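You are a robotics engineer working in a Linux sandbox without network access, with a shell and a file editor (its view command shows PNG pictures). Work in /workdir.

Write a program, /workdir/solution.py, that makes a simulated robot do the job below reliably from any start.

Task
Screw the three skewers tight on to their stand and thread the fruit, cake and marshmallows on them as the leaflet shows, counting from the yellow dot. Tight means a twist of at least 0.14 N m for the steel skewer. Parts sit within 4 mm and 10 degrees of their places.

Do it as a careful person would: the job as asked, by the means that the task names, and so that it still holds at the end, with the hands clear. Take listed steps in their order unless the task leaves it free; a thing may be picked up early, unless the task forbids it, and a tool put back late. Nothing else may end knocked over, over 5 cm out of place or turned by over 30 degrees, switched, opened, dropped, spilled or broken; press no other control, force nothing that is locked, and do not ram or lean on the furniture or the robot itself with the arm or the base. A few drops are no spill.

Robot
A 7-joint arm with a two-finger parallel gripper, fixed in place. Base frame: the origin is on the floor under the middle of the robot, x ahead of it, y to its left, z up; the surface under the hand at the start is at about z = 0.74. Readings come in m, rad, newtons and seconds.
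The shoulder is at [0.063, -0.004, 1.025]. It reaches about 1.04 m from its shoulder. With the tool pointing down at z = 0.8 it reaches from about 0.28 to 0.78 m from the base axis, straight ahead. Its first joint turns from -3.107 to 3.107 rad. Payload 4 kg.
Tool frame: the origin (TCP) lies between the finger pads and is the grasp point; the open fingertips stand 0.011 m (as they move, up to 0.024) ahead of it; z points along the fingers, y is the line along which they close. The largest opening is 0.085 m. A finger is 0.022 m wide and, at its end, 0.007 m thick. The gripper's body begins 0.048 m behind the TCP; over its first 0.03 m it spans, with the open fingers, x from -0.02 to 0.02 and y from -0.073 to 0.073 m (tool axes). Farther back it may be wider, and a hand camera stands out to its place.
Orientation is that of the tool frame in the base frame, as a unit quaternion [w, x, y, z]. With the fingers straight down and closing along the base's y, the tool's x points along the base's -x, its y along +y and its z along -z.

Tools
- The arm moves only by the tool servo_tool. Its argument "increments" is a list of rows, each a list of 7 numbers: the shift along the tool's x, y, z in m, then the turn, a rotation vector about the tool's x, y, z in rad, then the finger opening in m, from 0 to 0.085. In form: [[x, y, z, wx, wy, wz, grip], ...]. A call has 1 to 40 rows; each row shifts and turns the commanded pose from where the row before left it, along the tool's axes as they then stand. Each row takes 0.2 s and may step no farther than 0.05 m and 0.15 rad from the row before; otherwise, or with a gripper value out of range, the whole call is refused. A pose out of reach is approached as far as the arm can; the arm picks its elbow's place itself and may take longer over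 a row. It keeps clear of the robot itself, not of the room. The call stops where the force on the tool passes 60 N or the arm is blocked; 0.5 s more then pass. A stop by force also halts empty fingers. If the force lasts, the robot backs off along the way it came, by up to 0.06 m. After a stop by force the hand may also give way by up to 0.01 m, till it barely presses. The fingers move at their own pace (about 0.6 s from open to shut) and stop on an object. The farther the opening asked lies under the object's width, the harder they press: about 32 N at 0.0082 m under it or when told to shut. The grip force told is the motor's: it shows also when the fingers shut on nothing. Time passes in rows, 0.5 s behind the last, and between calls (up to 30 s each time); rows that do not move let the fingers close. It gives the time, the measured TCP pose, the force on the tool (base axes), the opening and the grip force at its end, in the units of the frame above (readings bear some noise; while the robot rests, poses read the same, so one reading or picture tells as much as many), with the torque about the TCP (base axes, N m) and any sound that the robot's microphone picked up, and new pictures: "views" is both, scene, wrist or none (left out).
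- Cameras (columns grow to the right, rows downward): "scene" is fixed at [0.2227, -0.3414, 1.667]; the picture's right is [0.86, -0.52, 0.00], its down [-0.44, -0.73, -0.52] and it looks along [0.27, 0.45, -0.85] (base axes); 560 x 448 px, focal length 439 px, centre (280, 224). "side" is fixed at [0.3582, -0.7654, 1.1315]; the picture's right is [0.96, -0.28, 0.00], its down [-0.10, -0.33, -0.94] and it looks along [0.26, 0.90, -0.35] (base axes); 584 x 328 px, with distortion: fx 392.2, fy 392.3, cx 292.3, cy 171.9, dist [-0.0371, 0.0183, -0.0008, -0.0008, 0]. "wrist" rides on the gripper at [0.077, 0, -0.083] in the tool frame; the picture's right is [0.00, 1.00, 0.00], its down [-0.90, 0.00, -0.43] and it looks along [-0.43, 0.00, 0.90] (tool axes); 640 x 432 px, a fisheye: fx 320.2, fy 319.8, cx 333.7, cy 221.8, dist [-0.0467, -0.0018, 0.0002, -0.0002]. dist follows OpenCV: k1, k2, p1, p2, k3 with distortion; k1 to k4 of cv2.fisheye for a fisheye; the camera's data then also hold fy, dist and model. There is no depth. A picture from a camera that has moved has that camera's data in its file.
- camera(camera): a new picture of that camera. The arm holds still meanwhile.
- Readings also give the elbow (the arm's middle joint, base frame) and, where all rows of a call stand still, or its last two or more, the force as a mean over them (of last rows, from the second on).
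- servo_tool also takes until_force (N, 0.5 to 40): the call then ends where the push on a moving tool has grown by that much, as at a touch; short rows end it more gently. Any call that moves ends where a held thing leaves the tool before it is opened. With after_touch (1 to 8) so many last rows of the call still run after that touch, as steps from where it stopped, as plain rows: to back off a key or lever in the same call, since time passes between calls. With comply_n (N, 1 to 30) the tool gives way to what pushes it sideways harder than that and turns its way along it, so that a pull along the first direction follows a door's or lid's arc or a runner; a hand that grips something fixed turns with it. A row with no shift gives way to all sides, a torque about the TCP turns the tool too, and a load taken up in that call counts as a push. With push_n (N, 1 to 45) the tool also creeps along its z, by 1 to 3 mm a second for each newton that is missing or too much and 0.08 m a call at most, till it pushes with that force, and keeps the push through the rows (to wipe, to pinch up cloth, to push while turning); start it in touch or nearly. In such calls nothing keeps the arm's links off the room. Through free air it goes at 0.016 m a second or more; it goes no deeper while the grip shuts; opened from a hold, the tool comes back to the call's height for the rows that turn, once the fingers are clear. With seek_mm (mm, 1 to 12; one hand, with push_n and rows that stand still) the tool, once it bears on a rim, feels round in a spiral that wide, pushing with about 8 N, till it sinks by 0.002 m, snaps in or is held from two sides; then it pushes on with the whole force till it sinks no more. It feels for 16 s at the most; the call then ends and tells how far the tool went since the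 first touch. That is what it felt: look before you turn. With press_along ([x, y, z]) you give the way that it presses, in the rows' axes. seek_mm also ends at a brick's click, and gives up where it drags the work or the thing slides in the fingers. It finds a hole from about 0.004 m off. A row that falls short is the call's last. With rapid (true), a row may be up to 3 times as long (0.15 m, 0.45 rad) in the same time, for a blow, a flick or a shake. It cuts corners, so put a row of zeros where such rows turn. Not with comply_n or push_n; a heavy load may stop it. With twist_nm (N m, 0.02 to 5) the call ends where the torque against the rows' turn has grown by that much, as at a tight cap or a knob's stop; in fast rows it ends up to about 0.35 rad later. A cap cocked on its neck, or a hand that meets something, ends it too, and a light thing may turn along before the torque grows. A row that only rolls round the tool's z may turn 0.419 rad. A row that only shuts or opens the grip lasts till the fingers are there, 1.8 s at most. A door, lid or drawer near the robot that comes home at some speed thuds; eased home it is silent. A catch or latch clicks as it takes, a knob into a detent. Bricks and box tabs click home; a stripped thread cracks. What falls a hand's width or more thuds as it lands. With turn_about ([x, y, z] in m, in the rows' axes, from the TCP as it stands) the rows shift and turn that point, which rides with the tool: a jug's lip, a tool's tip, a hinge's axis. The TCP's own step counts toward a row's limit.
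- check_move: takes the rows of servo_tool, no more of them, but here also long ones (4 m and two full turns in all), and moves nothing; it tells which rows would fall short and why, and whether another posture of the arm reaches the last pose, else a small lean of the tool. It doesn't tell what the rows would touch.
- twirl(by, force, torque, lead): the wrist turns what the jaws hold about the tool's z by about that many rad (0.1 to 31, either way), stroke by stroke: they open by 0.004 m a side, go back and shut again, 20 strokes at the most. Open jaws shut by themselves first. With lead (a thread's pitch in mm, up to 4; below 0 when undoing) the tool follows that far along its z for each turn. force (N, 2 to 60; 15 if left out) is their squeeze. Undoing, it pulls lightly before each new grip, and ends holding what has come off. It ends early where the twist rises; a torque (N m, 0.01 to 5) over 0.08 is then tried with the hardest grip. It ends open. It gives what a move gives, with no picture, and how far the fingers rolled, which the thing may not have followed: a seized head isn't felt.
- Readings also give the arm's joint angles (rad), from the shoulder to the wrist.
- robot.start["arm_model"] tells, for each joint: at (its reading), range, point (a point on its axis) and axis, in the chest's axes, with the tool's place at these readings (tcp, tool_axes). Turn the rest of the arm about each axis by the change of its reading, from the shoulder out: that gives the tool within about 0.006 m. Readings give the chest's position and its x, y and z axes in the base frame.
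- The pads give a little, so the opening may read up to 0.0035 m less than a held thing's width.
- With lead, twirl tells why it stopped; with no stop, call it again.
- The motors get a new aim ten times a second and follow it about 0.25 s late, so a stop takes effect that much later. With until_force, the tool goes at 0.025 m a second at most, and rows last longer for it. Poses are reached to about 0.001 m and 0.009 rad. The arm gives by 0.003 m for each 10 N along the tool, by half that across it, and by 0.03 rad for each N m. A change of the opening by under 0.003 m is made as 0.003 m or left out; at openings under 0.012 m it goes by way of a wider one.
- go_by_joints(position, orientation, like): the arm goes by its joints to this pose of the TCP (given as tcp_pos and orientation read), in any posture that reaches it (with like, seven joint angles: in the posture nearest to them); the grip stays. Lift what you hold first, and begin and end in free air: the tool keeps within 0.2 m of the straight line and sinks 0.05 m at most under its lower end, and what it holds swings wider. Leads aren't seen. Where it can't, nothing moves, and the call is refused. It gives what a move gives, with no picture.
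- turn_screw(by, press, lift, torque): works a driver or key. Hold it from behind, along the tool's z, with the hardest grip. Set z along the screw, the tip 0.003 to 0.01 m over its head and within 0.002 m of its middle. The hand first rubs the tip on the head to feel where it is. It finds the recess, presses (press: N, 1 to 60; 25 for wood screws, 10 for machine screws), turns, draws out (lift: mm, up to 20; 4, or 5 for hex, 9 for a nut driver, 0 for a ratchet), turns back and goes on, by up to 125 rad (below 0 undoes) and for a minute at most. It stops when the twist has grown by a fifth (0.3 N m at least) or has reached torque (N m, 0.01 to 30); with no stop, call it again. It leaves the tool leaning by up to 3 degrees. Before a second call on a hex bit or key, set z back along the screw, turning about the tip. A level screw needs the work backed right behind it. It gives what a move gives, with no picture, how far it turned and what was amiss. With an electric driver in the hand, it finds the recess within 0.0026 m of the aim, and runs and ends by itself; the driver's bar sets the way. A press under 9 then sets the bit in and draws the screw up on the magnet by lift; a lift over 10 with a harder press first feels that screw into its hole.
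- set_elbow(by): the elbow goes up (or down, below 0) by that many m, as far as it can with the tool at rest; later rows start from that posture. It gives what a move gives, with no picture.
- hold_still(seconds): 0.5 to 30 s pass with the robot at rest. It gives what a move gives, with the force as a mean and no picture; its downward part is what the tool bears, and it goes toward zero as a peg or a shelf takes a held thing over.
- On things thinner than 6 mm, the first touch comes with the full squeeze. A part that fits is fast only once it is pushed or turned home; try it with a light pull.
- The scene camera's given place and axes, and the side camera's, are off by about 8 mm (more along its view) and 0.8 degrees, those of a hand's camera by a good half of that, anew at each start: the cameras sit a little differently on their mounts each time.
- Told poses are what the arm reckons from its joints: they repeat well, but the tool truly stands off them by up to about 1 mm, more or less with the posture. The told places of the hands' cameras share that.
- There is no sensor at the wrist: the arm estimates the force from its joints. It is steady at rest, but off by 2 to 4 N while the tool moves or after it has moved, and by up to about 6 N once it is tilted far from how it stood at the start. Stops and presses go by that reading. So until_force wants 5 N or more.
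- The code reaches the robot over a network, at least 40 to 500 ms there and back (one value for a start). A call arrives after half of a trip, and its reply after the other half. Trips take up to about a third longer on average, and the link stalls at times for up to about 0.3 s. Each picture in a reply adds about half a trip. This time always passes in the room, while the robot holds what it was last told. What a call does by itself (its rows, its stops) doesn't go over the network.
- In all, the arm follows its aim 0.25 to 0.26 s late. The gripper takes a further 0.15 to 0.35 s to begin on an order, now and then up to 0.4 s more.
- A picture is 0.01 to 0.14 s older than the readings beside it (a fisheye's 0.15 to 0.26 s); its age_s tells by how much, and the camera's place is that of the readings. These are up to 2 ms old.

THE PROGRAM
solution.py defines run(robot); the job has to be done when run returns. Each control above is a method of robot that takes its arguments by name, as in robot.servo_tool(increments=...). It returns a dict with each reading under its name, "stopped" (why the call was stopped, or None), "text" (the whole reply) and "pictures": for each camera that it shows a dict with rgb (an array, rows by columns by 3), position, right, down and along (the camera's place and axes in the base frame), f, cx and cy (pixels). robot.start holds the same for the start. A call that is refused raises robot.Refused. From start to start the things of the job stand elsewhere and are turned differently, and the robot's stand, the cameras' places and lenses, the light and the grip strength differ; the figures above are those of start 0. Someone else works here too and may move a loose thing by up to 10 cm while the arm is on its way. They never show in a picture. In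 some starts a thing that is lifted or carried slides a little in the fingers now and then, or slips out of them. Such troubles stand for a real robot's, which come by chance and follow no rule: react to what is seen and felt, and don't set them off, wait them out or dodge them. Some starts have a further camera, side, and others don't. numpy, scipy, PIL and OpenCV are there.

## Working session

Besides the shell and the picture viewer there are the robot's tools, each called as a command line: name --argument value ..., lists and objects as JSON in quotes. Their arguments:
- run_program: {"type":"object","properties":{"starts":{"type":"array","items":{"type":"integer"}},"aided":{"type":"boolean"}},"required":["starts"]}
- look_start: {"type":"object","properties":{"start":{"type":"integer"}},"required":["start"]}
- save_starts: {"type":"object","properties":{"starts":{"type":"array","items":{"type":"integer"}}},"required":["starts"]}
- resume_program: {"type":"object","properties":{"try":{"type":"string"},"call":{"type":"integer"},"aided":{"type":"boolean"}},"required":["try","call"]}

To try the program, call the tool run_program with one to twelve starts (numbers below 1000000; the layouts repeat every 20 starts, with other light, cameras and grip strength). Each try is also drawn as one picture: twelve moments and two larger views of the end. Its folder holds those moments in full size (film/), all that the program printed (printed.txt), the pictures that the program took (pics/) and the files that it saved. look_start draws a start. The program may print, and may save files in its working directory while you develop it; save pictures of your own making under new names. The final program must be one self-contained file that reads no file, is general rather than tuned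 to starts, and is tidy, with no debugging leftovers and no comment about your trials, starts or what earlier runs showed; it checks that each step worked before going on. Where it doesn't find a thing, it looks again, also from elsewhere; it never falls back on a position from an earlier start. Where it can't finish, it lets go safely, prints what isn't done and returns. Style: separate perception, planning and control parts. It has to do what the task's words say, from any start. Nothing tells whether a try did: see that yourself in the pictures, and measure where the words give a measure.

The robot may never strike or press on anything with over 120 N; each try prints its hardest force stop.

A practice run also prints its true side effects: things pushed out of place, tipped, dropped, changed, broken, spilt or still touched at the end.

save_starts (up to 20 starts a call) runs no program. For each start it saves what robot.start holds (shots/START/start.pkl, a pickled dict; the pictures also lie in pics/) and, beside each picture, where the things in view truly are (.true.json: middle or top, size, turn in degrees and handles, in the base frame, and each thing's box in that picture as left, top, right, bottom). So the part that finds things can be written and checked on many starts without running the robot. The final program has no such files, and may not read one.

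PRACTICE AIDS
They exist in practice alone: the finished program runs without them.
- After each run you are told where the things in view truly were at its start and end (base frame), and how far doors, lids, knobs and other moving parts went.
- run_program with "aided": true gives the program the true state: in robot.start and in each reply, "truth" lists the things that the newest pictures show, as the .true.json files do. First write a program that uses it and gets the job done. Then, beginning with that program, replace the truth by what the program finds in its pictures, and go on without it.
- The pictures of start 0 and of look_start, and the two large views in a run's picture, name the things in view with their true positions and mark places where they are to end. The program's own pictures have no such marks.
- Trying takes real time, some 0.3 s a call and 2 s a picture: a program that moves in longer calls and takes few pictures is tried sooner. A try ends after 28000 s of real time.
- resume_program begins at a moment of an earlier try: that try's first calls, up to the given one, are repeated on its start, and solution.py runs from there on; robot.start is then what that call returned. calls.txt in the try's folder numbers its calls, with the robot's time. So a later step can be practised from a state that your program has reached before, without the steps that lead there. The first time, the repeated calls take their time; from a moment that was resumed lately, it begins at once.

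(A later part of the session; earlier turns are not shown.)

```bash
cd /workdir; cat src/b1_view.py
```

```text
# ======================================================================================
# Perception: pictures, and fitting known shapes to their edges
# ======================================================================================

# Each material's colour as a line from pale to deep: log(red / green) and log(blue / green),
# counted from the table's own colour so that the light's and the camera's cast drop out.
PALETTE = {
    "table": ((0.0, 0.0), (-0.03, -0.08)),
    "grey": ((0.12, 0.10), (0.20, 0.06)),
    "board": ((0.31, -0.16), (0.41, -0.32)),
    "cake": ((0.50, -0.40), (0.62, -0.75)),
    "pineapple": ((0.18, -0.50), (0.33, -1.50)),
    "melon": ((-0.03, -0.32), (-0.20, -1.20)),
    "strawberry": ((0.55, 0.05), (1.70, 0.0)),
}
BLEED = {"cake": -1.1, "pineapple": 0.25}    # pixels by which a material's mask outgrows the thing


class View:
    """One picture of the hand's fisheye camera, with the place it was taken from."""

    def __init__(self, picture, tool, opening, mount):
        axes = np.column_stack([picture[name] for name in ("right", "down", "along")])
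        self.told = Pose(np.array(picture["position"]), Rotation.from_matrix(axes).as_matrix())
        self.tool, self.opening = tool, opening
        self.focal = np.array([picture["f"], picture["fy"]])
        self.centre = np.array([picture["cx"], picture["cy"]])
        self.bend = np.poly1d([*picture["dist"][3::-1], 1.0])
        rgb = cv2.GaussianBlur(picture["rgb"].astype(np.float32), (0, 0), 0.7) + 6
        self.opponents = rgb @ np.float32([[2, -2, 0], [0, -2, 2], [0.4, 0.4, 0.2]]).T
        logs = np.log(rgb)
        self.colours = np.dstack([logs[..., 0] - logs[..., 1], logs[..., 2] - logs[..., 1], logs.max(-1)])
        self.lit = cv2.erode(self.lens_circle(picture["rgb"]), np.ones((9, 9)), borderValue=0)
        self.settle(mount)

    def settle(self, mount):
        """Corrects the camera's told place by its mount's error, and marks what the hand hides."""
        self.pose, self.open = self.told @ mount, self.lit.copy()
        shape = hand_balls(self.opening)
        self.hide(moved(self.tool, shape[(shape[:, 2] > -0.07) & (shape[:, 0] >= -0.015)]))

    def hide(self, shape, margin=0.003):
        """Marks the pixels that balls (x, y, z, radius) cover."""
        sizes = self.focal[0] * (shape[:, 3] + margin) / np.linalg.norm(shape[:, :3] - self.pose.p, axis=1)
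        for pixel, size in zip(self.project(shape[:, :3]).round().astype(int).tolist(), sizes):
            cv2.circle(self.open, pixel, int(size), 0, -1)

    @staticmethod
    def lens_circle(rgb):
        bright = cv2.morphologyEx((rgb.max(-1) > 24).astype(np.uint8), cv2.MORPH_OPEN, np.ones((5, 5)))
        return cv2.fillConvexPoly(np.zeros_like(bright), cv2.convexHull(cv2.findNonZero(bright)), 1)

    def project(self, points):
        q = self.pose.local(points)
        off = np.hypot(q[..., 0], q[..., 1]) + 1e-12
        angle = np.minimum(np.arctan2(off, q[..., 2]), 1.8)
        return q[..., :2] * (angle * self.bend(angle ** 2) / off)[..., None] * self.focal + self.centre

    def rays(self, pixels):
        flat = (np.asarray(pixels, float) - self.centre) / self.focal
        angle = off = np.linalg.norm(flat, axis=-1, keepdims=True) + 1e-12
        for _ in range(6):
            angle = off / self.bend(angle ** 2)
        return np.concatenate([flat * np.sin(angle) / off, np.cos(angle)], -1) @ self.pose.R.T

    def on_level(self, pixels, z):
        rays = self.rays(pixels)
        return self.pose.p + rays * (z - self.pose.p[2]) / np.minimum(rays[..., 2:], -1e-3)

    def read(self, image, pixels):
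        """An image's values at an array of pixel places; zero outside the picture."""
        rows = np.asarray(pixels, np.float32).reshape(-1, pixels.shape[-2], 2)
        values = cv2.remap(image, rows, None, cv2.INTER_LINEAR)
        return values.reshape(pixels.shape[:-1] + image.shape[2:])

    def shows(self, points):
        return self.read(self.open, self.project(np.atleast_2d(points))) > 0

    def sort_colours(self, tint):
        """Counts the colours from the table's and gives each pixel the nearest material."""
        chroma = self.colours[..., :2] - np.float32(tint)
        distances = []
        for pale, deep in np.float32(list(PALETTE.values())):
            span = deep - pale
            share = np.clip((chroma - pale) @ span / (span @ span), 0, 1)
            distances.append(np.square(chroma - pale - share[..., None] * span) @ np.ones(2, np.float32))
        self.materials, self.likenesses = np.argmin(distances, 0).astype(np.uint8), {}
        table = self.colours[..., 2][(self.materials == 0) & (self.open > 0)]
        light = self.colours[..., 2] - (np.percentile(table, 60) if table.size else np.log(128))
        self.colours = np.dstack([chroma, light]).astype(np.float32)

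    def mask(self, *materials):
        return np.isin(self.materials, [list(PALETTE).index(name) for name in materials]).astype(np.uint8)

    def likeness(self, material):
        """A material's mask with a soft rim, drawn back by as much as its colour bleeds."""
        if material not in self.likenesses:
            mask = self.mask(material)
            depth = cv2.distanceTransform(mask, cv2.DIST_L2, 5) - cv2.distanceTransform(1 - mask, cv2.DIST_L2, 5)
            depth = cv2.GaussianBlur(depth + 0.5 - mask, (0, 0), 0.8) - BLEED.get(material, 0.4)
            self.likenesses[material] = 0.5 + 0.5 * np.tanh(depth / 1.1)
        return self.likenesses[material]

    def sharpness(self, point):
        """Pixels to the metre at a point; zero where the view does not show it well."""
        ray = point - self.pose.p
        distance = np.linalg.norm(ray)
        return self.focal[0] / distance * (self.shows(point)[0] and ray[2] < -0.55 * distance)


def table_tint(views, level):
    """The commonest colour on the table's level."""
    grid = np.mgrid[0.36:0.8:0.01, -0.6:0.6:0.01, level:level + 1].reshape(3, -1).T
    chroma = np.vstack([view.read(view.colours, view.project(grid))[view.shows(grid), :2] for view in views])
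    tint = np.median(chroma, 0)
    for radius in (0.1, 0.06, 0.04):
        tint = np.median(chroma[np.linalg.norm(chroma - tint, axis=1) < radius], 0)
    return tint


def best_views(views, point, count):
    ranked = sorted(views, key=lambda view: -view.sharpness(point))[:count]
    return [view for view in ranked if view.sharpness(point) > 0]


def lathe(rings, core=(0.0, 0.0), count=32):
    """Surface points of rings (radius, z) drawn round the corners of a core rectangle."""
    angles = (np.arange(count) + 0.5) * 2 * np.pi / count
    circle = np.column_stack([np.cos(angles), np.sin(angles)])
    return np.vstack([np.column_stack([np.sign(circle) * core + radius * circle, np.full(count, z)])
                      for radius, z in rings])


def evenly(corners, lengths, spacing):
    """Evenly spaced points round a polygon whose sides have these lengths, and its directions there."""
    sides, ends = np.roll(corners, -1, 0) - corners, np.concatenate([[0], np.cumsum(lengths)])
    places = np.interp(np.arange(0, ends[-1], spacing), ends, np.arange(len(ends)))
    index = places.astype(int)
    return corners[index] + (places - index)[:, None] * sides[index], unit(sides[index])


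def outline(view, points, count=40):
    """Points on the outline of a convex body, and the outline's directions there."""
    q = (points - view.pose.p) @ frame_along(points.mean(0) - view.pose.p)
    flat = q[:, :2] / np.maximum(q[:, 2:], 1e-3)
    hull = cv2.convexHull(np.float32(flat * 1000), returnPoints=False)[:, 0]
    lengths = np.linalg.norm(np.roll(flat[hull], -1, 0) - flat[hull], axis=1)
    return evenly(points[hull], lengths, lengths.sum() / (count - 0.01))


def circle(pose, radius, count=16):
    """Points on a circle about a pose's z, and the circle's directions there."""
    ring = lathe([(1.0, 0.0)], count=count)
    return pose.apply(radius * ring), np.cross(UP, ring) @ pose.R.T


@dataclass
class Edges:
    """Model points matched to a picture's edges."""
    points: np.ndarray
    slopes: np.ndarray      # pixels across the edge for each metre that a point moves
    offsets: np.ndarray     # pixels from each point to the edge that was found
    weights: np.ndarray

    @classmethod
    def match(cls, view, points, directions, reach, material=None, bounding=False):
        """Looks across each point for an edge; bounding points prefer the end of the material."""
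        pixels = view.project(points)
        jacobian = (view.project(points[:, None] + 1e-5 * np.eye(3)) - pixels[:, None]) / 1e-5
        along = unit(np.einsum("ni,nij->nj", directions, jacobian))
        across = along[:, ::-1] * (1, -1)
        steps = np.arange(-reach - 1.5, reach + 1.6, 0.5)
        lines = pixels[:, None] + steps[:, None] * across[:, None]
        colours = sum(view.read(view.opponents, lines + k * along[:, None]) for k in (-1, 0, 1))
        change = np.linalg.norm(colours[:, 4:] - colours[:, :-4], axis=-1)
        change /= colours[..., 2].mean(1, keepdims=True) + 20
        if np.any(bounding):
            inside = view.read(view.likeness(material), lines[bounding])
            change[bounding] = 0.5 * np.tanh(change[bounding]) + 0.7 * np.abs(inside[:, 4:] - inside[:, :-4])
        steps = steps[2:-2]
        peaks = (change[:, 1:-1] >= change[:, :-2]) & (change[:, 1:-1] > change[:, 2:])
        merit = peaks * np.minimum(change[:, 1:-1], 0.8) * np.exp(-0.5 * (steps[1:-1] / reach) ** 2)
        best, rows = np.argmax(merit, 1) + 1, np.arange(len(points))
        before, top, after = (change[rows, best + k] for k in (-1, 0, 1))
        offsets = steps[best] + np.clip(0.25 * (after - before) / (2 * top - before - after + 1e-9), -0.5, 0.5)
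        weights = peaks.any(1) * np.clip((top - 0.08) / 0.25, 0, 1)
        return cls(points, np.einsum("nij,nj->ni", jacobian, across), offsets, weights)

    def pose_rows(self, centre):
        """How the offsets shrink as the body shifts, and turns about its centre."""
        return np.hstack([self.slopes, np.cross(self.points - centre, self.slopes)])

    def agreement(self):
        return self.weights * np.exp(-0.5 * (self.offsets / 0.8) ** 2)


def robust_step(rows, offsets, weights, scale, stiffness, pull):
    """Least squares that ignores outliers, with springs that pull each unknown toward a value."""
    step = np.zeros(rows.shape[1])
    for _ in range(4):
        trust = weights / (1 + ((offsets - rows @ step) / scale) ** 2)
        step = np.linalg.solve(rows.T @ (rows * trust[:, None]) + np.diag(stiffness),
                               rows.T @ (trust * offsets) + stiffness * pull)
    return step


def match_edges(model, pose, views, reach):
    """The edges of a model at a pose, for each view that shows some of them.

    A model's contours are two lists of (points, directions): where its material ends, and others.
    """
    found = []
    for view in views:
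        bounds, others = model.contours(view, pose)
        points, directions = (np.vstack(part) for part in zip(*bounds, *others))
        bounding = np.arange(len(points)) < sum(len(part) for part, _ in bounds)
        seen = view.shows(points)
        if seen.sum() > 4:
            found.append((view, Edges.match(view, points[seen], directions[seen], reach,
                                            model.material, bounding[seen])))
    return found


def fit_pose(model, pose, views, freedom, reaches=(4, 3, 2, 2), axes=np.eye(3)):
    """Moves a model on to the pictures' edges; gives its pose and the share of edges that agree.

    The freedom tells how far it may be expected to shift along the three axes and turn about them.
    """
    first, stiffness, basis = pose, 10 / np.square(freedom), np.kron(np.eye(2), axes)
    for reach in reaches:
        edges = [e for _, e in match_edges(model, pose, views, reach)]
        if not edges:
            return pose, 0.0
        back = np.concatenate([first.p - pose.p, pose.R @ turn_between(pose.R, first.R)])
        pose = pose.nudged(basis @ robust_step(
            np.vstack([e.pose_rows(pose.p) for e in edges]) @ basis, np.concatenate([e.offsets for e in edges]),
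            np.concatenate([e.weights for e in edges]), reach / 3, stiffness, back @ basis))
    return pose, np.concatenate([e.agreement() for e in edges]).mean()
```

```bash
cd /workdir; cat src/b2_things.py src/b3_food.py
```

```text
class Chart:
    """The table seen from straight above: for each material, the share of views that show it."""

    CELL, CORNER, SHAPE = 0.002, np.array([0.28, -0.9]), (380, 900)

    def __init__(self, views, level):
        cells = np.indices(self.SHAPE).transpose(1, 2, 0)
        self.points = points = np.dstack([self.place(cells), np.full(self.SHAPE, level)])
        self.votes = np.zeros((len(PALETTE), *self.SHAPE), np.float32)
        self.light = np.zeros(self.SHAPE, np.float32)
        for view in views:
            pixels = view.project(points).astype(np.float32)
            height = view.pose.p[2] - level
            steep = height / np.linalg.norm(points - view.pose.p, axis=-1)
            weight = view.read(view.open, pixels) * (steep > 0.55) * steep ** 10 / height ** 2
            materials = cv2.remap(view.materials, pixels, None, cv2.INTER_NEAREST)
            self.votes += weight * (materials == np.arange(len(PALETTE))[:, None, None])
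            self.light += weight * view.read(view.colours[..., 2], pixels)
        total = self.votes.sum(0)
        self.votes /= total + 1e-9
        self.light /= total + 1e-9
        self.seen = total > 0
        self.on_table = np.zeros(self.SHAPE, np.uint8)
        table = cv2.findNonZero(self.thick(self.share("table") > 0.7, 0.04).astype(np.uint8))
        if table is not None:
            cv2.fillConvexPoly(self.on_table, cv2.convexHull(table), 1)

    def place(self, cells):
        return self.CORNER + self.CELL * np.asarray(cells)

    def read(self, image, points):
        cells = (np.asarray(points)[..., :2] - self.CORNER) / self.CELL
        return ndimage.map_coordinates(image, np.moveaxis(cells, -1, 0), order=1, output=np.float32)

    def share(self, material):
        return self.votes[list(PALETTE).index(material)]

    def disc(self, width):
        return cv2.getStructuringElement(cv2.MORPH_ELLIPSE, (int(width / self.CELL) | 1,) * 2)

    def thick(self, mask, thinnest):
        return cv2.morphologyEx(mask.astype(np.uint8), cv2.MORPH_OPEN, self.disc(thinnest)) > 0

    def patches(self, mask, thinnest):
        """The places (n, 2) of each connected patch of a mask, once its thin parts are gone."""
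        labels, count = ndimage.label(self.thick(mask, thinnest))
        return [self.place(np.argwhere(labels == k + 1)) for k in range(count)]

    def spots(self, image, least, allowed):
        """Places where an image is bright over about a piece's size, the plainest first."""
        inner, outer = (cv2.filter2D(image, -1, disc / disc.sum())
                        for disc in (self.disc(0.022), self.disc(0.064)))
        merit = (inner - outer) * allowed
        cells, found = np.indices(self.SHAPE).transpose(1, 2, 0), []
        while merit.max() > least and len(found) < 12:
            best = np.unravel_index(np.argmax(merit), self.SHAPE)
            merit[np.linalg.norm(cells - best, axis=-1) < 0.024 / self.CELL] = 0
            found.append(self.place(best))
        return found

    def covered(self, solid, margin):
        """The cells that a solid stands on."""
        flat = replace(solid, half=(*solid.half[:2], 1.0))
        return flat.distance(self.points) < margin


def rectangle(places):
    """Middle, half sizes and turn of the least rectangle round some places; its y is the long way."""
    middle, sides, angle = cv2.minAreaRect(np.float32(places * 1000))
    angle = np.radians(angle) + (np.pi / 2 if sides[0] > sides[1] else 0.0)
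    return np.array(middle) / 1000, np.sort(sides) / 2000, angle


class Stand:
    """The tray with three studs. Its frame lies on the table; the yellow dot is at its +y end."""

    material = "grey"
    HALF, CORNER, TOP = (0.055, 0.130), 0.030, 0.016
    DOT, DOT_RADIUS = np.array([-0.030, 0.108, 0.0163]), 0.010
    STUDS = np.array([(0.0, y, 0.016) for y in (0.080, 0.0, -0.080)])
    STUD_HEIGHT, STUD_RADIUS = 0.011, 0.0033

    def __init__(self, pose):
        self.pose = pose
        self.bare = np.ones(len(self.STUDS), bool)
        self.stacks = [[] for _ in self.STUDS]
        corners = lathe([(self.CORNER, self.TOP)], np.subtract(self.HALF, self.CORNER))
        self.rim = evenly(corners, np.linalg.norm(np.roll(corners, -1, 0) - corners, axis=1), 0.008)

    def contours(self, view, pose):
        points, directions = pose.apply(self.rim[0]), self.rim[1] @ pose.R.T
        far = (np.cross(directions, UP) * (view.pose.p - points)).sum(1) < 0.02
        studs = [circle(pose @ Pose(stud + self.STUD_HEIGHT * UP), self.STUD_RADIUS, 12)
                 for stud in self.STUDS[self.bare]]
        rods = [edge for k in np.flatnonzero(~self.bare)
                for edge in SKEWER.rod_edges(view, pose @ Pose(self.STUDS[k]), self.filled(k) + 0.01)]
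        dot = circle(pose @ Pose(self.DOT), self.DOT_RADIUS, 48)
        return [], [(points[far], directions[far]), dot, *studs, *rods]

    def seat(self, number, height=0.0):
        """The pose at some height over a stud's foot, with the stand's axes."""
        return self.pose @ Pose(self.STUDS[number] + height * UP)

    def filled(self, number, layers=None):
        """How high over its stud's foot a skewer's knob and pieces reach."""
        return SKEWER.KNOB_HEIGHT + sum(food.height for food in self.stacks[number][:layers])

    def place_of(self, number, layer, food):
        return self.seat(number, self.filled(number, layer) + food.height / 2)

    def load(self):
        """The kinds and poses of all that the stand carries."""
        return ([(SKEWER, self.seat(k)) for k in np.flatnonzero(~self.bare)]
                + [(food, self.place_of(k, layer, food))
                   for k, stack in enumerate(self.stacks) for layer, food in enumerate(stack)])

    def tray(self):
        return Solid(self.pose @ Pose(self.TOP / 2 * UP), (*self.HALF, self.TOP / 2), self.CORNER)

    def solids(self):
        studs = [cylinder(self.seat(k).p, self.seat(k, self.STUD_HEIGHT).p, 0.004)
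                 for k in np.flatnonzero(self.bare)]
        return [self.tray(), *studs, *(solid for kind, pose in self.load() for solid in kind.solids(pose))]

    def confirm(self, views, leeway=0.003):
        """Fits the stand to new views; tells whether they show it at or near its place."""
        pose, agreement = fit_pose(self, self.pose, views, (leeway, leeway, 1e-4, 1e-4, 1e-4, 4 * leeway),
                                   (6, 4, 3, 2, 2))
        if agreement > 0.35:
            self.pose = pose
        return agreement > 0.35

    def dot_pixel(self, view, reach=2.0):
        """The middle of the yellow blob that lies within so many of its radii of the dot's place."""
        dot = self.pose @ Pose(self.DOT)
        size = self.DOT_RADIUS * view.sharpness(dot.p)
        if not size or not view.shows(circle(dot, 1.5 * self.DOT_RADIUS, 8)[0]).all():
            return None
        yellow = view.mask("pineapple", "cake", "board") & (view.colours[..., 2] > -0.45)
        _, _, stats, middles = cv2.connectedComponentsWithStats(yellow)
        misses = np.linalg.norm(middles - view.project(dot.p), axis=1)
        misses[np.abs(stats[:, cv2.CC_STAT_AREA] / (np.pi * size ** 2) - 1) > 0.6] = np.inf
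        return middles[np.argmin(misses)] if misses.min() < reach * size else None

    @classmethod
    def find(cls, chart, level):
        dots = [patch.mean(0) for patch in chart.patches(chart.share("pineapple") > 0.4, 0.008)]
        dark = (chart.share("grey") > 0.5) & (chart.light < -0.25)
        for patch in chart.patches(ndimage.binary_fill_holes(dark) & chart.on_table, 0.05):
            middle, half, angle = rectangle(patch)
            if np.abs(half - cls.HALF).max() < 0.015:
                for yaw in (angle, angle + np.pi):
                    pose = Pose(np.array([*middle, level]), about(2, yaw))
                    if any(np.linalg.norm(dot - pose.apply(cls.DOT)[:2]) < 0.016 for dot in dots):
                        return cls(pose)
        return None


MOUNT_DOUBT = np.repeat([0.004, 0.006], 3)


def mount_pose(error):
    return Pose(error[:3], turn(error[3:6]))


def calibrate_on_dot(stand, views):
    """Moves the stand to where the views' rays to its dot meet; gives the mount's error, roughly."""
    sightings = [(view, pixel) for view in views if (pixel := stand.dot_pixel(view)) is not None]
    if len(sightings) < 3:
        return np.zeros(6)

    def misses(unknowns):
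        for view, _ in sightings:
            view.pose = view.told @ mount_pose(unknowns)
        return np.concatenate([(view.project(unknowns[6:]) - pixel) / 0.3 for view, pixel in sightings]
                              + [unknowns[:6] / MOUNT_DOUBT])

    dot = stand.pose.apply(stand.DOT)
    found = least_squares(misses, np.concatenate([np.zeros(6), dot]), x_scale=0.001, loss="soft_l1").x
    stand.pose = stand.pose.shifted(found[6:] - dot)
    return found[:6]


def calibrate(stand, views):
    """Finds the camera's true place on the hand and the stand's pose; tells how well they fit."""
    level, error = stand.pose.p[2], calibrate_on_dot(stand, views)
    if abs(stand.pose.p[2] - level) < 0.007:
        stand.pose.p[2] = level
    stiffness = 0.1 / np.square([1, 1, 1e-5, 1e-5, 1e-5, 1, *MOUNT_DOUBT])
    for reach in (4, 3, 2, 2, 1.5, 1.5):
        for view in views:
            view.settle(mount_pose(error))
        found = match_edges(stand, stand.pose, views, reach)
        rows = [np.hstack([edges.pose_rows(stand.pose.p),
                           -edges.pose_rows(view.pose.p) @ np.kron(np.eye(2), view.pose.R)])
                for view, edges in found]
        step = robust_step(np.vstack(rows), np.concatenate([e.offsets for _, e in found]),
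                           np.concatenate([e.weights for _, e in found]), reach / 3, stiffness,
                           np.concatenate([np.zeros(6), -error]))
        stand.pose, error = stand.pose.nudged(step[:6]), error + step[6:]
    return mount_pose(error), np.concatenate([e.agreement() for _, e in found]).mean()


def rounded(radius, height, edge):
    """Rings of a cylinder with rounded edges."""
    return [(radius - edge * (1 - np.cos(a)), side * (height / 2 - edge * (1 - np.sin(a))))
            for side in (1, -1) for a in np.linspace(0, np.pi / 2, 4)]


class Food:
    """A kind of piece: a body with a hole along its z. The jaws squeeze it by a little."""

    HOLE = 0.004

    def __init__(self, name, material, rings, core, squeeze):
        self.name, self.material, self.squeeze = name, material, squeeze
        self.points = lathe(rings, (core, core))
        self.corner, top = np.max(rings, 0)
        self.width, self.height = 2 * (self.corner + core), 2 * top
        self.square = core > 0
        self.belly = [z for radius, z in rings if radius == self.corner]
        self.has_top = len(self.belly) == 1
        self.slope = 0.2 * self.has_top

    def hole_rims(self, view, pose):
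        """The hole's near rim, and what shows of its far rim through the hole."""
        eye = pose.local(view.pose.p)
        top = np.sign(eye[2]) * self.height / 2
        if abs(eye[2] - top) < 0.35 * np.linalg.norm(eye):
            return []
        near, (far, directions) = (circle(pose @ Pose(z * UP), self.HOLE, 12) for z in (top, -top))
        through = pose.local(far) + (eye - pose.local(far)) * 2 * top / (eye[2] + top)
        shown = np.linalg.norm(through[:, :2], axis=1) < self.HOLE - 2.5 / view.focal[0] * np.linalg.norm(eye)
        return [near, (far[shown], directions[shown])]

    def contours(self, view, pose):
        return [outline(view, pose.apply(self.points))], self.hole_rims(view, pose)

    def colour_share(self, view, pose):
        """How much of the body's place in a view has this kind's colour; None if it is hidden."""
        points = pose.p + 0.7 * (outline(view, pose.apply(self.points), 20)[0] - pose.p)
        shown = view.shows(points)
        if shown.mean() < 0.7:
            return None
        return view.read(view.mask(self.material), view.project(points))[shown].mean()

    def hole_darkness(self, view, pose):
        """How much darker the hole's place is than the face round it; None if it faces away."""
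        rims = self.hole_rims(view, pose)
        if not rims:
            return None
        rim = rims[0][0]
        inner, outer = (view.read(view.colours[..., 2], view.project(rim.mean(0) + k * (rim - rim.mean(0))))
                        for k in (0.5, 1.6))
        return np.median(outer) - np.median(inner)

    def score(self, pose, views, agreement):
        darkness = [d for view in views if (d := self.hole_darkness(view, pose)) is not None]
        return agreement + 0.3 * (np.clip(np.mean(darkness) / 0.4, -0.5, 1) if darkness else 0.3)

    def solids(self, pose):
        return [Solid(pose, (self.width / 2, self.width / 2, self.height / 2), self.corner, 0.003)]

    def shape(self):
        """Balls that fill the body."""
        x, z = self.width / 2 - 0.009, self.height / 2 - 0.009
        x *= 1.0 if self.square else 0.8
        return np.vstack([balls(0.009, (-x, x), (-x, x), (-z, z)), [(0, 0, 0, self.height / 2)]])

    def resting(self, place, level):
        """Poses in which a piece may rest at a place: upright, on its side, or in some odd way."""
        upright = [about(2, yaw) for yaw in np.radians([0, 30, 60] if self.square else [0])]
        azimuths = np.arange(0, 2 * np.pi, np.pi / 6)
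        lying = [about(2, azimuth) @ about(1, np.pi / 2 + self.slope)
                 for azimuth in azimuths[:12 if self.has_top else 6]]
        odd = [about(2, azimuth) @ about(1, 0.5) @ R for azimuth in azimuths[::2] for R in upright]
        odd += [about(0, np.pi)] * self.has_top
        return [[Pose(np.array([*place, level - (self.points @ R[2]).min()]), R) for R in group]
                for group in (upright, lying, odd)]


FOODS = {food.name: food for food in (
    Food("cake", "cake", rounded(0.0040, 0.026, 0.002), 0.0100, 0.0012),
    Food("pineapple", "pineapple", rounded(0.0090, 0.020, 0.003), 0.0065, 0.0010),
    Food("melon", "melon", rounded(0.0157, 0.022, 0.003), 0.0, 0.0014),
    Food("marshmallow", "grey", rounded(0.0144, 0.026, 0.004), 0.0, 0.0013),
    Food("strawberry", "strawberry", [(0.0115, -0.014), (0.0143, -0.010), (0.0153, -0.004), (0.0143, 0.003),
                                      (0.0122, 0.009), (0.0088, 0.014)], 0.0, 0.0011))}


class Skewer:
    """A steel rod on a round knob. Its frame is at the knob's foot, with z toward the tip."""

    name, material = "skewer", "grey"
    square, has_top, slope = False, True, 0.093
    KNOB_RADIUS, KNOB_HEIGHT, ROD_RADIUS, LENGTH = 0.015, 0.020, 0.0024, 0.162
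    points = np.vstack([lathe(rounded(KNOB_RADIUS, KNOB_HEIGHT, 0.001)) + KNOB_HEIGHT / 2 * UP, LENGTH * UP])

    def rod_edges(self, view, pose, start=0.030):
        middle = pose.apply(np.arange(start, self.LENGTH - 0.014, 0.005)[:, None] * UP)
        aside = self.ROD_RADIUS * unit(np.cross(pose.axis, middle - view.pose.p))
        return [(middle + side * aside, np.tile(pose.axis, (len(middle), 1))) for side in (1, -1)]

    def contours(self, view, pose):
        return [outline(view, pose.apply(self.points[:-1])), *self.rod_edges(view, pose)], []

    def colour_share(self, view, pose):
        """How much of the rod's place in a view is not the table or a board; None if it is hidden."""
        points = pose.apply(np.linspace(0.004, self.LENGTH - 0.03, 24)[:, None] * UP)
        shown = view.shows(points)
        if shown.mean() < 0.4:
            return None
        steel = cv2.dilate(view.mask("grey"), np.ones((5, 5)))
        return view.read(steel, view.project(points))[shown].mean()

    def score(self, pose, views, agreement):
        return agreement

    def solids(self, pose):
        foot, neck, tip = pose.apply(np.outer([0, self.KNOB_HEIGHT, self.LENGTH], UP))
        return [cylinder(foot, neck, self.KNOB_RADIUS), cylinder(neck, tip, self.ROD_RADIUS)]

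    def shape(self):
        knob = lathe([(self.KNOB_RADIUS - 0.005, z) for z in (0.005, 0.015)], count=8)
        return np.vstack([np.column_stack([knob, np.full(len(knob), 0.005)]),
                          chain(self.ROD_RADIUS, self.KNOB_HEIGHT * UP, (self.LENGTH - 0.002) * UP, 16)])

    def lying(self, knob, azimuth, level_at):
        """The pose in which it lies with the middle of its knob over a place."""
        middle = np.array([*knob, level_at(knob) + self.KNOB_RADIUS])
        spans = np.linspace(0.03, self.LENGTH - self.KNOB_HEIGHT / 2, 12)
        slope = max((level_at(knob + span * heading(azimuth)[:2]) + 0.001 - middle[2]) / span for span in spans)
        axis = unit(heading(azimuth) + slope * UP)
        return Pose(middle - self.KNOB_HEIGHT / 2 * axis, frame_along(axis, UP))


SKEWER = Skewer()
```

```bash
cd /workdir; cat src/b4_scene.py
```

```text
@dataclass(eq=False)
class Thing:
    """A piece or a skewer, and the views that show it there; the score tells how well it fits them."""
    kind: object
    pose: Pose
    score: float = 0.0
    views: tuple = ()

    @classmethod
    def fit(cls, kind, pose, views, freedom, reaches=(4, 3, 2, 2), axes=np.eye(3)):
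        pose, agreement = fit_pose(kind, pose, views, freedom, reaches, axes)
        return cls(kind, pose, kind.score(pose, views, agreement), tuple(views))

    def solids(self):
        return self.kind.solids(self.pose)

    def share(self, views):
        """How much of its place has its colour; not a number if no view shows that place."""
        shares = [self.kind.colour_share(view, self.pose) for view in views if view.sharpness(self.pose.p)]
        shares = [share for share in shares if share is not None]
        return np.mean(shares) if shares else np.nan


def best_of(things):
    return max(things, key=lambda thing: thing.score)


def find_in_hand(held, view):
    """Where a view shows the held thing, in the tool's frame; None if it is not between the pads."""
    kind, tool = held.kind, view.tool
    if kind is SKEWER:
        seen = Thing.fit(kind, tool @ held.pose, [view], (5e-4, 0.002, 5e-4, 0.03, 0.01, 0.03),
                         (8, 5, 3, 2), tool.R)
        return Thing(kind, tool.inverse() @ seen.pose, seen.score) if seen.score > 0.2 else None
    slides = [(0, 0, 0)] + [(x, 0, z) for x in (-0.007, 0, 0.007) for z in (-0.007, 0, 0.007) if x or z]
    seen = Thing(kind, tool)
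    for slide, roll in itertools.product(slides, (0.0, 0.3, -0.3)):
        guess = tool @ Pose(held.pose.p + slide, about(1, roll) @ held.pose.R)
        fitted = Thing.fit(kind, guess, [view], (0.004, 0.002, 0.004, 0.06, 0.3, 0.06), (8, 5, 3, 2, 2), tool.R)
        seen = best_of([seen, fitted])
        if seen.score > 0.75:
            break
    if seen.score < 0.4 or not seen.share([view]) > 0.6:
        return None
    return Thing(kind, tool.inverse() @ seen.pose, seen.score)


class Clutter:
    """What else stands at the back of the table. It counts as tall wherever the views show no table."""

    HEIGHT = 0.30

    def __init__(self, chart, stand):
        depth, level = chart.points[..., 0], stand.pose.p[2]
        other = (chart.share("table") + chart.share("board") < 0.3) & (chart.seen | (depth > 0.9))
        other &= (np.maximum.accumulate(chart.on_table, axis=0) > 0) & ~chart.covered(stand.tray(), 0.01)
        other = chart.thick(~chart.thick(~other, 0.016), 0.055)
        blocked = ndimage.binary_propagation(other & (depth > 0.83), mask=other)
        blocked[-1] = True
        self.chart, self.top = chart, level + self.HEIGHT
        self.field = chart.CELL * (ndimage.distance_transform_edt(~blocked) - 2.0 * blocked)
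        places = chart.points[blocked]
        low, high = np.array([*places.min(0)[:2], level]), np.array([*places.max(0)[:2], self.top])
        self.pose, self.half = Pose((low + high) / 2), (high - low) / 2

    def distance(self, points):
        return _corner_distance(self.chart.read(self.field, points), points[..., 2] - self.top, 0.0)


def slab(top):
    """The table, or the table with all that lies flat on it."""
    return Solid(Pose(np.array([0.8, 0.0, top - 0.1])), (0.6, 1.2, 0.1))


class Scene:
    """What the views tell of the table: the boards, the loose pieces and skewers, and the clutter."""

    BOARD_HEIGHT = 0.012
    RESTS = ((0.001, 0.005, 0.0), (0.001, 0.03, 0.02), (0.008, 0.5, 0.06))  # leeway in z and tilt; doubt

    def __init__(self, stand, views, wanted):
        """Wanted tells how many things of each kind still lie about."""
        self.stand, self.views, self.level = stand, views, stand.pose.p[2]
        self.chart = chart = Chart(views, self.level + self.BOARD_HEIGHT)
        self.boards = list(self.find_boards())
        self.clutter = Clutter(chart, stand)
        self.free = (chart.on_table > 0) & (self.clutter.field > 0.018)
        self.things = []
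        for kind, count in wanted.items():
            found = self.find_skewers() if kind is SKEWER else self.find_pieces(kind)
            for thing in sorted(found, key=lambda thing: -thing.score):
                if len(self.loose(kind)) < count and not self.taken(thing):
                    self.things.append(thing)

    def loose(self, kind):
        return [thing for thing in self.things if thing.kind is kind]

    def supports(self):
        return [slab(self.level), *self.boards, self.stand.tray()]

    def obstacles(self, but=None):
        """All but the supports."""
        return [self.clutter, *self.stand.solids()[1:],
                *(solid for thing in self.things if thing is not but for solid in thing.solids())]

    def solids(self, but=None):
        return self.supports() + self.obstacles(but)

    def level_at(self, place):
        """The height of the top that lies under a place."""
        point = np.array([*place[:2], self.level + 0.006])
        return max([self.level] + [solid.pose.p[2] + solid.half[2] for solid in self.supports()
                                   if solid.distance(point) < 0])

    def taken(self, thing):
        middle = thing.pose.apply(thing.kind.shape()[:, :3].mean(0))
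        return any(solid.distance(middle) < 0.002 for other in self.things for solid in other.solids())

    def find_boards(self):
        chart = self.chart
        for patch in chart.patches((chart.share("board") > 0.5) & chart.on_table, 0.014):
            middle, half, angle = rectangle(patch)
            if half[0] > 0.05 and len(patch) * chart.CELL ** 2 > 2.4 * half.prod():
                yield Solid(Pose(np.array([*middle, self.level + self.BOARD_HEIGHT / 2]), about(2, angle)),
                            (*half, self.BOARD_HEIGHT / 2), 0.01)

    def find_skewers(self):
        """Looks round each steel-grey spot for a thin line that leads away from it."""
        chart = self.chart
        steel = chart.share("grey") * ~(chart.covered(self.stand.tray(), 0.004) & (chart.light < -0.2))
        azimuths, spans = np.radians(np.arange(0, 360, 1.5)), np.linspace(0.022, 0.130, 28)
        ways = np.column_stack([np.cos(azimuths), np.sin(azimuths)])[:, None]
        for knob in chart.spots(steel, 0.25, self.free):
            line, left, right = (chart.read(steel, knob + spans[:, None] * ways + side * ways[..., ::-1] * (1, -1))
                                 for side in (0.0, 0.008, -0.008))
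            merit = np.percentile(np.clip(line - (left + right) / 2, 0, 0.7), [15, 30, 50, 70], axis=1).mean(0)
            if merit.max() > 0.2:
                pose = SKEWER.lying(knob, azimuths[np.argmax(merit)], self.level_at)
                skewer = self.fit_skewer(pose, best_views(self.views, pose.apply(0.04 * UP), 4))
                skewer.score += merit.max()
                if skewer.score > 0.75:
                    yield skewer

    def fit_skewer(self, pose, views):
        """Fits a skewer freely, and once more where it rests on what lies under it."""
        seen = Thing.fit(SKEWER, pose, views, (0.01, 0.01, 0.003, 0.1, 0.1, 0.1), (6, 4, 3, 2))
        knob, axis = seen.pose.apply(SKEWER.KNOB_HEIGHT / 2 * UP), seen.pose.axis
        pose = SKEWER.lying(knob[:2], np.arctan2(axis[1], axis[0]), self.level_at)
        resting = Thing.fit(SKEWER, pose, views, (0.005, 0.005, 1e-4, 1e-3, 1e-3, 0.05), (3, 2, 2))
        return resting if resting.score > seen.score - 0.08 else seen

    def find_pieces(self, food):
        image = self.chart.share(food.material)
        if food.material == "grey":
            image = image * (self.chart.light > -0.1)
        for place in self.chart.spots(image, 0.3, self.free):
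            views = best_views(self.views, np.array([*place, self.level_at(place) + 0.013]), 4)
            piece = self.fit_piece(food, place, views)
            if piece.score > 0.5 and piece.share(views) > 0.5:
                yield piece

    def fit_piece(self, food, place, views, reaches=(4, 3, 2, 2)):
        """Tries the poses in which a piece may rest, and keeps the one that the views bear out best."""
        best = Thing(food, Pose(np.array([*place, self.level])))
        for poses, (rise, tilt, doubt) in zip(food.resting(place, self.level_at(place)), self.RESTS):
            if best.score < 1.15 - 3 * doubt:
                for pose in poses:
                    piece = Thing.fit(food, pose, views, (0.01, 0.01, rise, tilt, tilt, 1.0), reaches)
                    piece.score -= doubt
                    best = best_of([best, piece])
        return best

    def missing(self, view):
        """The loose things whose places a view shows to be empty."""
        return [thing for thing in self.things
                if view.sharpness(thing.pose.p) > 1000 and thing.share([view]) < 0.15]

    def refine(self, thing, view):
        """Fits a thing again with a view from close by; tells whether it is still about there."""
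        near = Thing.fit(thing.kind, thing.pose, [view], (0.02, 0.02, 0.001, 0.01, 0.01, 0.3), (10, 6, 4, 2))
        stayed = np.linalg.norm(near.pose.p - thing.pose.p) < 0.005
        views = [view, *thing.views[:2 * stayed]]
        if thing.kind is SKEWER:
            seen = self.fit_skewer(near.pose, views)
        else:
            seen = self.fit_piece(thing.kind, near.pose.p[:2], views, (6, 4, 3, 2, 2))
        if seen.score < (0.3 if thing.kind is SKEWER else 0.5) or seen.share([view]) < 0.6:
            return False
        thing.pose, thing.views = seen.pose, seen.views
        return True

    def clearings(self, count=5):
        """Roomy places on the bare table, at an easy reach."""
        chart = self.chart
        bare = (chart.share("table") > 0.5) & self.free
        for thing in self.things:
            for *place, radius in moved(thing.pose, thing.kind.shape()):
                bare &= np.linalg.norm(chart.points[..., :2] - place[:2], axis=-1) > radius
        room = chart.CELL * ndimage.distance_transform_edt(np.pad(bare, 1))[1:-1, 1:-1]
        reach = np.linalg.norm(chart.points[..., :2], axis=-1)
        merit = np.where(room > 0.03, np.minimum(room, 0.11) - 0.8 * (reach - 0.57) ** 2, -1)
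        for _ in range(count):
            place = chart.points.reshape(-1, 3)[np.argmax(merit), :2]
            merit[np.linalg.norm(chart.points[..., :2] - place, axis=-1) < 0.08] = -1
            yield place
```

```bash
cd /workdir; cat src/c_plan1.py src/d_ctrl.py
```

```text
# ======================================================================================
# Planning
# ======================================================================================

class Kinematics:
    """The arm as a chain of turning joints, with its inverse in closed form."""

    SWIVELS = np.array([0.0, 0.35, -0.35, 0.7, -0.7])

    def __init__(self, start):
        model, chest = start["arm_model"], np.array(start["chest axes"])
        self.readings = np.array(model["at"])
        self.limits = np.array(model["range"])
        self.points = start["chest position"] + np.array([*model["point"], model["tcp"]]) @ chest
        self.axes = unit(np.array(model["axis"]) @ chest)
        self.tool = (np.array(model["tool_axes"]) @ chest).T
        (upright,), (self.upright_tool,) = self.forward(np.zeros((1, 7)))
        self.shoulder = np.array([*upright[0, :2], upright[1, 2]])
        self.upper, self.fore, self.hand = np.diff(upright[[1, 3, 5, 7], 2])

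    def forward(self, q):
        """Places of the seven joints and the TCP, and the tool's axes, for rows of angles."""
        R = np.eye(3)
        places = [np.tile(self.points[0], (len(q), 1))]
        for j in range(7):
            R = R @ turn((q[:, [j]] - self.readings[j]) * self.axes[j])
            places.append(places[-1] + R @ (self.points[j + 1] - self.points[j]))
        return np.stack(places, 1), R @ self.tool

    def pose(self, q):
        places, R = self.forward(q[None])
        return Pose(places[0, -1], R[0])

    def postures(self, p, R):
        """Elbow-up joint angles (..., 10, 7) for tool poses, and their room to the joints' ends."""
        p, R = p[..., None, :], R[..., None, :, :]
        d = p - self.hand * R[..., 2] - self.shoulder
        cos4 = ((d * d).sum(-1) - self.upper ** 2 - self.fore ** 2) / (2 * self.upper * self.fore)
        q4, q3 = np.broadcast_arrays(np.arccos(np.clip(cos4, -1, 1)), self.SWIVELS)
        out, up = self.fore * np.sin(q4), self.upper + self.fore * np.cos(q4)
        ahead, aside = out * np.cos(q3), -out * np.sin(q3)
        q2 = np.arccos(np.clip(d[..., 2] / np.hypot(ahead, up), -1, 1)) - np.arctan2(ahead, up)
        q1 = wrap(np.arctan2(d[..., 1], d[..., 0])
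                  - np.arctan2(aside, ahead * np.cos(q2) + up * np.sin(q2)))
        forearm = about(2, q1) @ about(1, q2) @ about(2, -q3) @ about(1, q4)
        W = np.swapaxes(forearm, -1, -2) @ R @ self.upright_tool.T
        q5 = -np.arctan2(W[..., 1, 2], W[..., 0, 2])
        q6 = np.arccos(np.clip(W[..., 2, 2], -1, 1))
        q7 = -np.arctan2(W[..., 2, 1], -W[..., 2, 0])
        arm = [q1, q2, q3, q4]
        q = np.concatenate([np.stack(arm + [q5, q6, q7], -1),
                            np.stack(arm + [wrap(q5 + np.pi), -q6, wrap(q7 + np.pi)], -1)], -2)
        return q, np.minimum(q - self.limits[:, 0], self.limits[:, 1] - q).min(-1)

    def strain(self, q):
        """How awkward postures are: near a joint's end, stretched, or with the elbow swung out."""
        room = np.minimum(q - self.limits[:, 0], self.limits[:, 1] - q)
        wanted = np.array([0.3, 0.3, 0.3, 0.25, 0.7, 0.3, 0.7])
        tight = 12 * np.maximum(1 - room / wanted, 0) ** 2
        stretched = 4 * np.maximum(0.7 - q[..., 3], 0)
        cost = (tight.sum(-1) + stretched + 1.5 * np.abs(q[..., 2])
                + 0.15 * (q[..., 4] ** 2 + q[..., 6] ** 2) + 2 * np.maximum(np.abs(q[..., 0]) - 1.4, 0))
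        return np.where((room.min(-1) > 0.04) & (q[..., 3] > 0.22), cost, np.inf)

    def ease(self, p, R):
        """Least strain along paths of tool poses (..., k, 3), and the postures (..., k, 7) that have it."""
        q = self.postures(p, R)[0]
        swing = np.abs(np.diff(q, axis=-3)).max(-1).sum(-2)
        cost = self.strain(q).max(-2) + np.maximum(swing - 0.8, 0) ** 2
        best = np.argmin(cost, -1)[..., None]
        return (np.take_along_axis(cost, best, -1)[..., 0],
                np.take_along_axis(q, best[..., None, None], -2)[..., 0, :])


def fingertip(opening):
    """How far the fingertips stand ahead of the TCP."""
    return np.sqrt(0.057 ** 2 - (opening / 2 - 0.006) ** 2) - 0.033


@cache
def pad_balls(opening):
    """Balls (x, y, z, radius; tool frame) that fill the two fingers."""
    y, z = opening / 2, fingertip(opening)
    side = np.vstack([
        balls(0.0005, (-0.0105, 0, 0.0105), (y + 0.0005, y + 0.0065), (z - 0.0005,)),
        balls(0.0035, (-0.0075, 0, 0.0075), (y + 0.0035,), z - np.linspace(0.0035, 0.034, 6)),
        balls(0.004, (-0.007, 0, 0.007), (y + 0.010,), z - np.linspace(0.010, 0.032, 4))])
    return np.vstack([side, side * (1, -1, 1, 1)])


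@cache
def body_balls(opening):
    """Balls that fill the rest of the hand: linkage, body, cable box, cameras and wrist."""
    y, z = opening / 2, fingertip(opening)
    crank = (0.060 + 0.07 * opening, -0.066 - 0.25 * opening)
    side = np.vstack(
        [chain(0.007, (x, y + 0.007, z - 0.044), (x, 0.015, -0.068), 4) for x in (-0.0125, 0, 0.0125)]
        + [chain(0.008, (x, y + 0.024, z - 0.048), (x, *crank), 5) for x in (-0.007, 0.007)]
        + [balls(0.013, (0,), (0.04,), (-0.078,))])
    ring = [(0.028 * np.cos(a), 0.028 * np.sin(a), -0.099, 0.011) for a in np.arange(10) * np.pi / 5]
    return np.vstack([
        side, side * (1, -1, 1, 1), ring,
        balls(0.008, (-0.012, 0, 0.012), (-0.012, 0, 0.012), (-0.056,)),
        balls(0.020, (0,), (-0.015, 0.015), (-0.075,)),
        balls(0.010, (-0.045,), (-0.010, 0.010), (-0.086, -0.099, -0.112)),
        balls(0.011, (0,), (-0.009, 0.009), (0,))[[0, 1] * 4]
        + np.repeat([(0.074, 0, -0.098, 0), (0.088, 0, -0.091, 0),
                     (0.079, 0, -0.108, 0), (0.093, 0, -0.101, 0)], 2, 0),
        chain(0.008, (0.040, 0, -0.122), (0.068, 0, -0.108), 4),
        balls(0.015, (0.050, 0.072), (-0.035, -0.012, 0.012, 0.035), (-0.150,)),
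        chain(0.041, (0, 0, -0.130), (0, 0, -0.190), 4),
        chain(0.050, (0, 0, -0.220), (0, 0, -0.280), 3),
        [(0, 0, -0.310, 0.065)]])


def hand_balls(opening):
    return np.vstack([pad_balls(opening), body_balls(opening)])


def gap(centres, radii, solids, enough=0.1):
    """Least distance from each set of balls (..., n, 3) to the solids, capped at enough."""
    flat = centres.reshape(-1, 3)
    radii = np.broadcast_to(radii, centres.shape[:-1]).ravel()
    least = np.full(len(flat), enough)
    for solid in solids:
        reach = np.abs(solid.pose.R) @ solid.half + enough
        near = np.flatnonzero(flat[:, 2] - radii < solid.pose.p[2] + reach[2])
        near = near[(np.abs(flat[near, :2] - solid.pose.p[:2]) < reach[:2] + radii[near, None]).all(1)]
        least[near] = np.minimum(least[near], solid.distance(flat[near]) - radii[near])
    return least.reshape(centres.shape[:-1]).min(-1)


def tool_gap(p, R, shape, solids, enough=0.1):
    """The gap of balls given in the tool frame, at one tool pose or a stack of them."""
    centres = p[..., None, :] + shape[:, :3] @ np.swapaxes(R, -1, -2)
    return gap(centres, shape[:, 3], solids, enough)


class Router:
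    """Finds ways in joint space that keep arm, hand and load clear of the solids."""

    MARGIN = 0.03

    def __init__(self, kinematics):
        self.kinematics = kinematics
        self.random = np.random.default_rng(0)

    def link_gaps(self, q, solids):
        places, _ = self.kinematics.forward(q)
        links = [np.linspace(places[:, a], places[:, b], 6, axis=1) for a, b in ((1, 3), (3, 5))]
        return gap(np.concatenate(links, 1), 0.06, solids, 2 * self.MARGIN)

    def gaps(self, q, shape, solids):
        places, R = self.kinematics.forward(q)
        hand = tool_gap(places[:, -1], R, shape, solids, 2 * self.MARGIN)
        column = np.linalg.norm(places[:, -1, :2] - self.kinematics.shoulder[:2], axis=1) - 0.22
        return np.minimum(np.minimum(hand, column), self.link_gaps(q, solids))

    def sweep(self, a, b):
        """Postures from a to b, so close that the hand moves about a centimetre between them."""
        coarse, _ = self.kinematics.forward(np.linspace(a, b, 6))
        travel = np.linalg.norm(np.diff(coarse[:, -1], axis=0), axis=1).sum()
        return np.linspace(a, b, 3 + int((travel + 0.1 * np.abs(b - a)[4:].max()) / 0.012))

    def detours(self, start, goal):
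        """Lists of postures to pass on the way, the plainest first."""
        yield []
        raise_arm = np.array([0, -1.0, 0, 0, 0, 0, 0])
        for by in (0.12, 0.25, 0.4, 0.6, 0.8):
            yield [(start + goal) / 2 + by * raise_arm]
            yield [start + by * raise_arm, goal + by * raise_arm]
            for share in (0.25, 0.75):
                yield [start + share * (goal - start) + by * raise_arm]
        for _ in range(120):
            yield [end + self.random.uniform(0.1, 0.7) * raise_arm + self.random.normal(0, 0.25, 7)
                   for end in (start, goal)]

    def route(self, start, goal, shape, solids):
        """Postures to go through, in legs that the arm takes straight; None if there is no way."""
        first, last = self.gaps(np.array([start, goal]), shape, solids)
        origin, target = self.kinematics.pose(start).p, self.kinematics.pose(goal).p
        low, high = self.kinematics.limits.T
        for passes in self.detours(start, goal):
            stops = [start, *(np.clip(q, low + 0.1, high - 0.1) for q in passes), goal]
            sweeps = [self.sweep(a, b) for a, b in zip(stops, stops[1:])]
            q = np.vstack(sweeps)
            tcp = self.kinematics.forward(q)[0][:, -1]
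            needed = np.minimum(first - 0.003 + 0.15 * np.linalg.norm(tcp - origin, axis=1),
                                last - 0.003 + 0.15 * np.linalg.norm(tcp - target, axis=1))
            if np.all(self.gaps(q, shape, solids) >= np.minimum(needed, self.MARGIN)):
                return [q for sweep in sweeps for q in self.legs(sweep)]
        return None

    def legs(self, sweep):
        """Splits a sweep until the TCP neither strays nor sinks much within a leg."""
        tcp = self.kinematics.forward(sweep)[0][:, -1]
        strays = np.linalg.norm(tcp - np.linspace(tcp[0], tcp[-1], len(tcp)), axis=1).max()
        sinks = min(tcp[0, 2], tcp[-1, 2]) - tcp[:, 2].min()
        if strays < 0.12 and sinks < 0.025:
            return [sweep[-1]]
        middle = len(sweep) // 2
        return self.legs(sweep[:middle + 1]) + self.legs(sweep[middle:])


# ======================================================================================
# Control
# ======================================================================================

class Setback(Exception):
    """A step did not work out; the job looks again and decides what to do next."""


class Arm:
    """Moves the hand and keeps its newest readings."""

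    FELL_SHORT = "out of reach"

    def __init__(self, robot):
        self.robot = robot
        self.kinematics = Kinematics(robot.start)
        self.router = Router(self.kinematics)
        self.opening = min(robot.start["grip_width"], 0.085)
        self.note(robot.start)

    def note(self, reply):
        w, x, y, z = reply["orientation"]
        self.pose = Pose(np.array(reply["tcp_pos"]), Rotation.from_quat([x, y, z, w]).as_matrix())
        self.joints = np.array(reply["joint angles"])
        self.width, self.squeeze = reply["grip_width"], reply["gripper_force"]
        self.reply = reply
        return reply

    def servo(self, rows, **options):
        rows = [[float(v) for v in row] for row in rows]
        return self.note(self.robot.servo_tool(increments=rows, views="none", **options))

    def rows_to(self, goal, step):
        shift, spin = goal.p - self.pose.p, turn_between(self.pose.R, goal.R)
        count = int(max(np.linalg.norm(shift) / step, np.linalg.norm(spin) / 0.1)) + 1
        return [[*(self.pose.R @ turn(spin * k / count)).T @ shift / count, *spin / count, self.opening]
                for k in range(count)]

    def slide(self, goal, step=0.02, **options):
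        """Goes straight to a pose; gives why it stopped early, if it did."""
        rows = self.rows_to(goal, step)
        while rows:
            reply = self.servo(rows[:40], **options)
            rows = rows[40:]
            if reply["stopped"]:
                return reply["stopped"]
            if self.FELL_SHORT in reply["text"]:
                return self.FELL_SHORT
        return None

    def wait(self, seconds):
        return self.note(self.robot.hold_still(seconds=seconds))

    def set_opening(self, opening):
        self.opening = float(np.clip(opening, 0.0, 0.085))
        return self.servo([[0, 0, 0, 0, 0, 0, self.opening]])

    def travel(self, goal, posture, solids, load=np.zeros((0, 4))):
        """Goes by the joints to a pose, round the solids; gives why it stopped early, if it did."""
        shape = np.vstack([hand_balls(self.width), load])
        stops = self.router.route(self.joints, posture, shape, solids)
        if stops is None:
            raise Setback("no clear way for the arm")
        for number, q in enumerate(stops, 1):
            pose = goal if number == len(stops) else self.kinematics.pose(q)
            x, y, z, w = Rotation.from_matrix(pose.R).as_quat().tolist()
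            try:
                reply = self.note(self.robot.go_by_joints(
                    position=pose.p.tolist(), orientation=[w, x, y, z], like=q.tolist()))
            except self.robot.Refused as refusal:
                raise Setback(f"the arm refused a move ({refusal})") from None
            if reply["stopped"]:
                return reply["stopped"]
        return None
```

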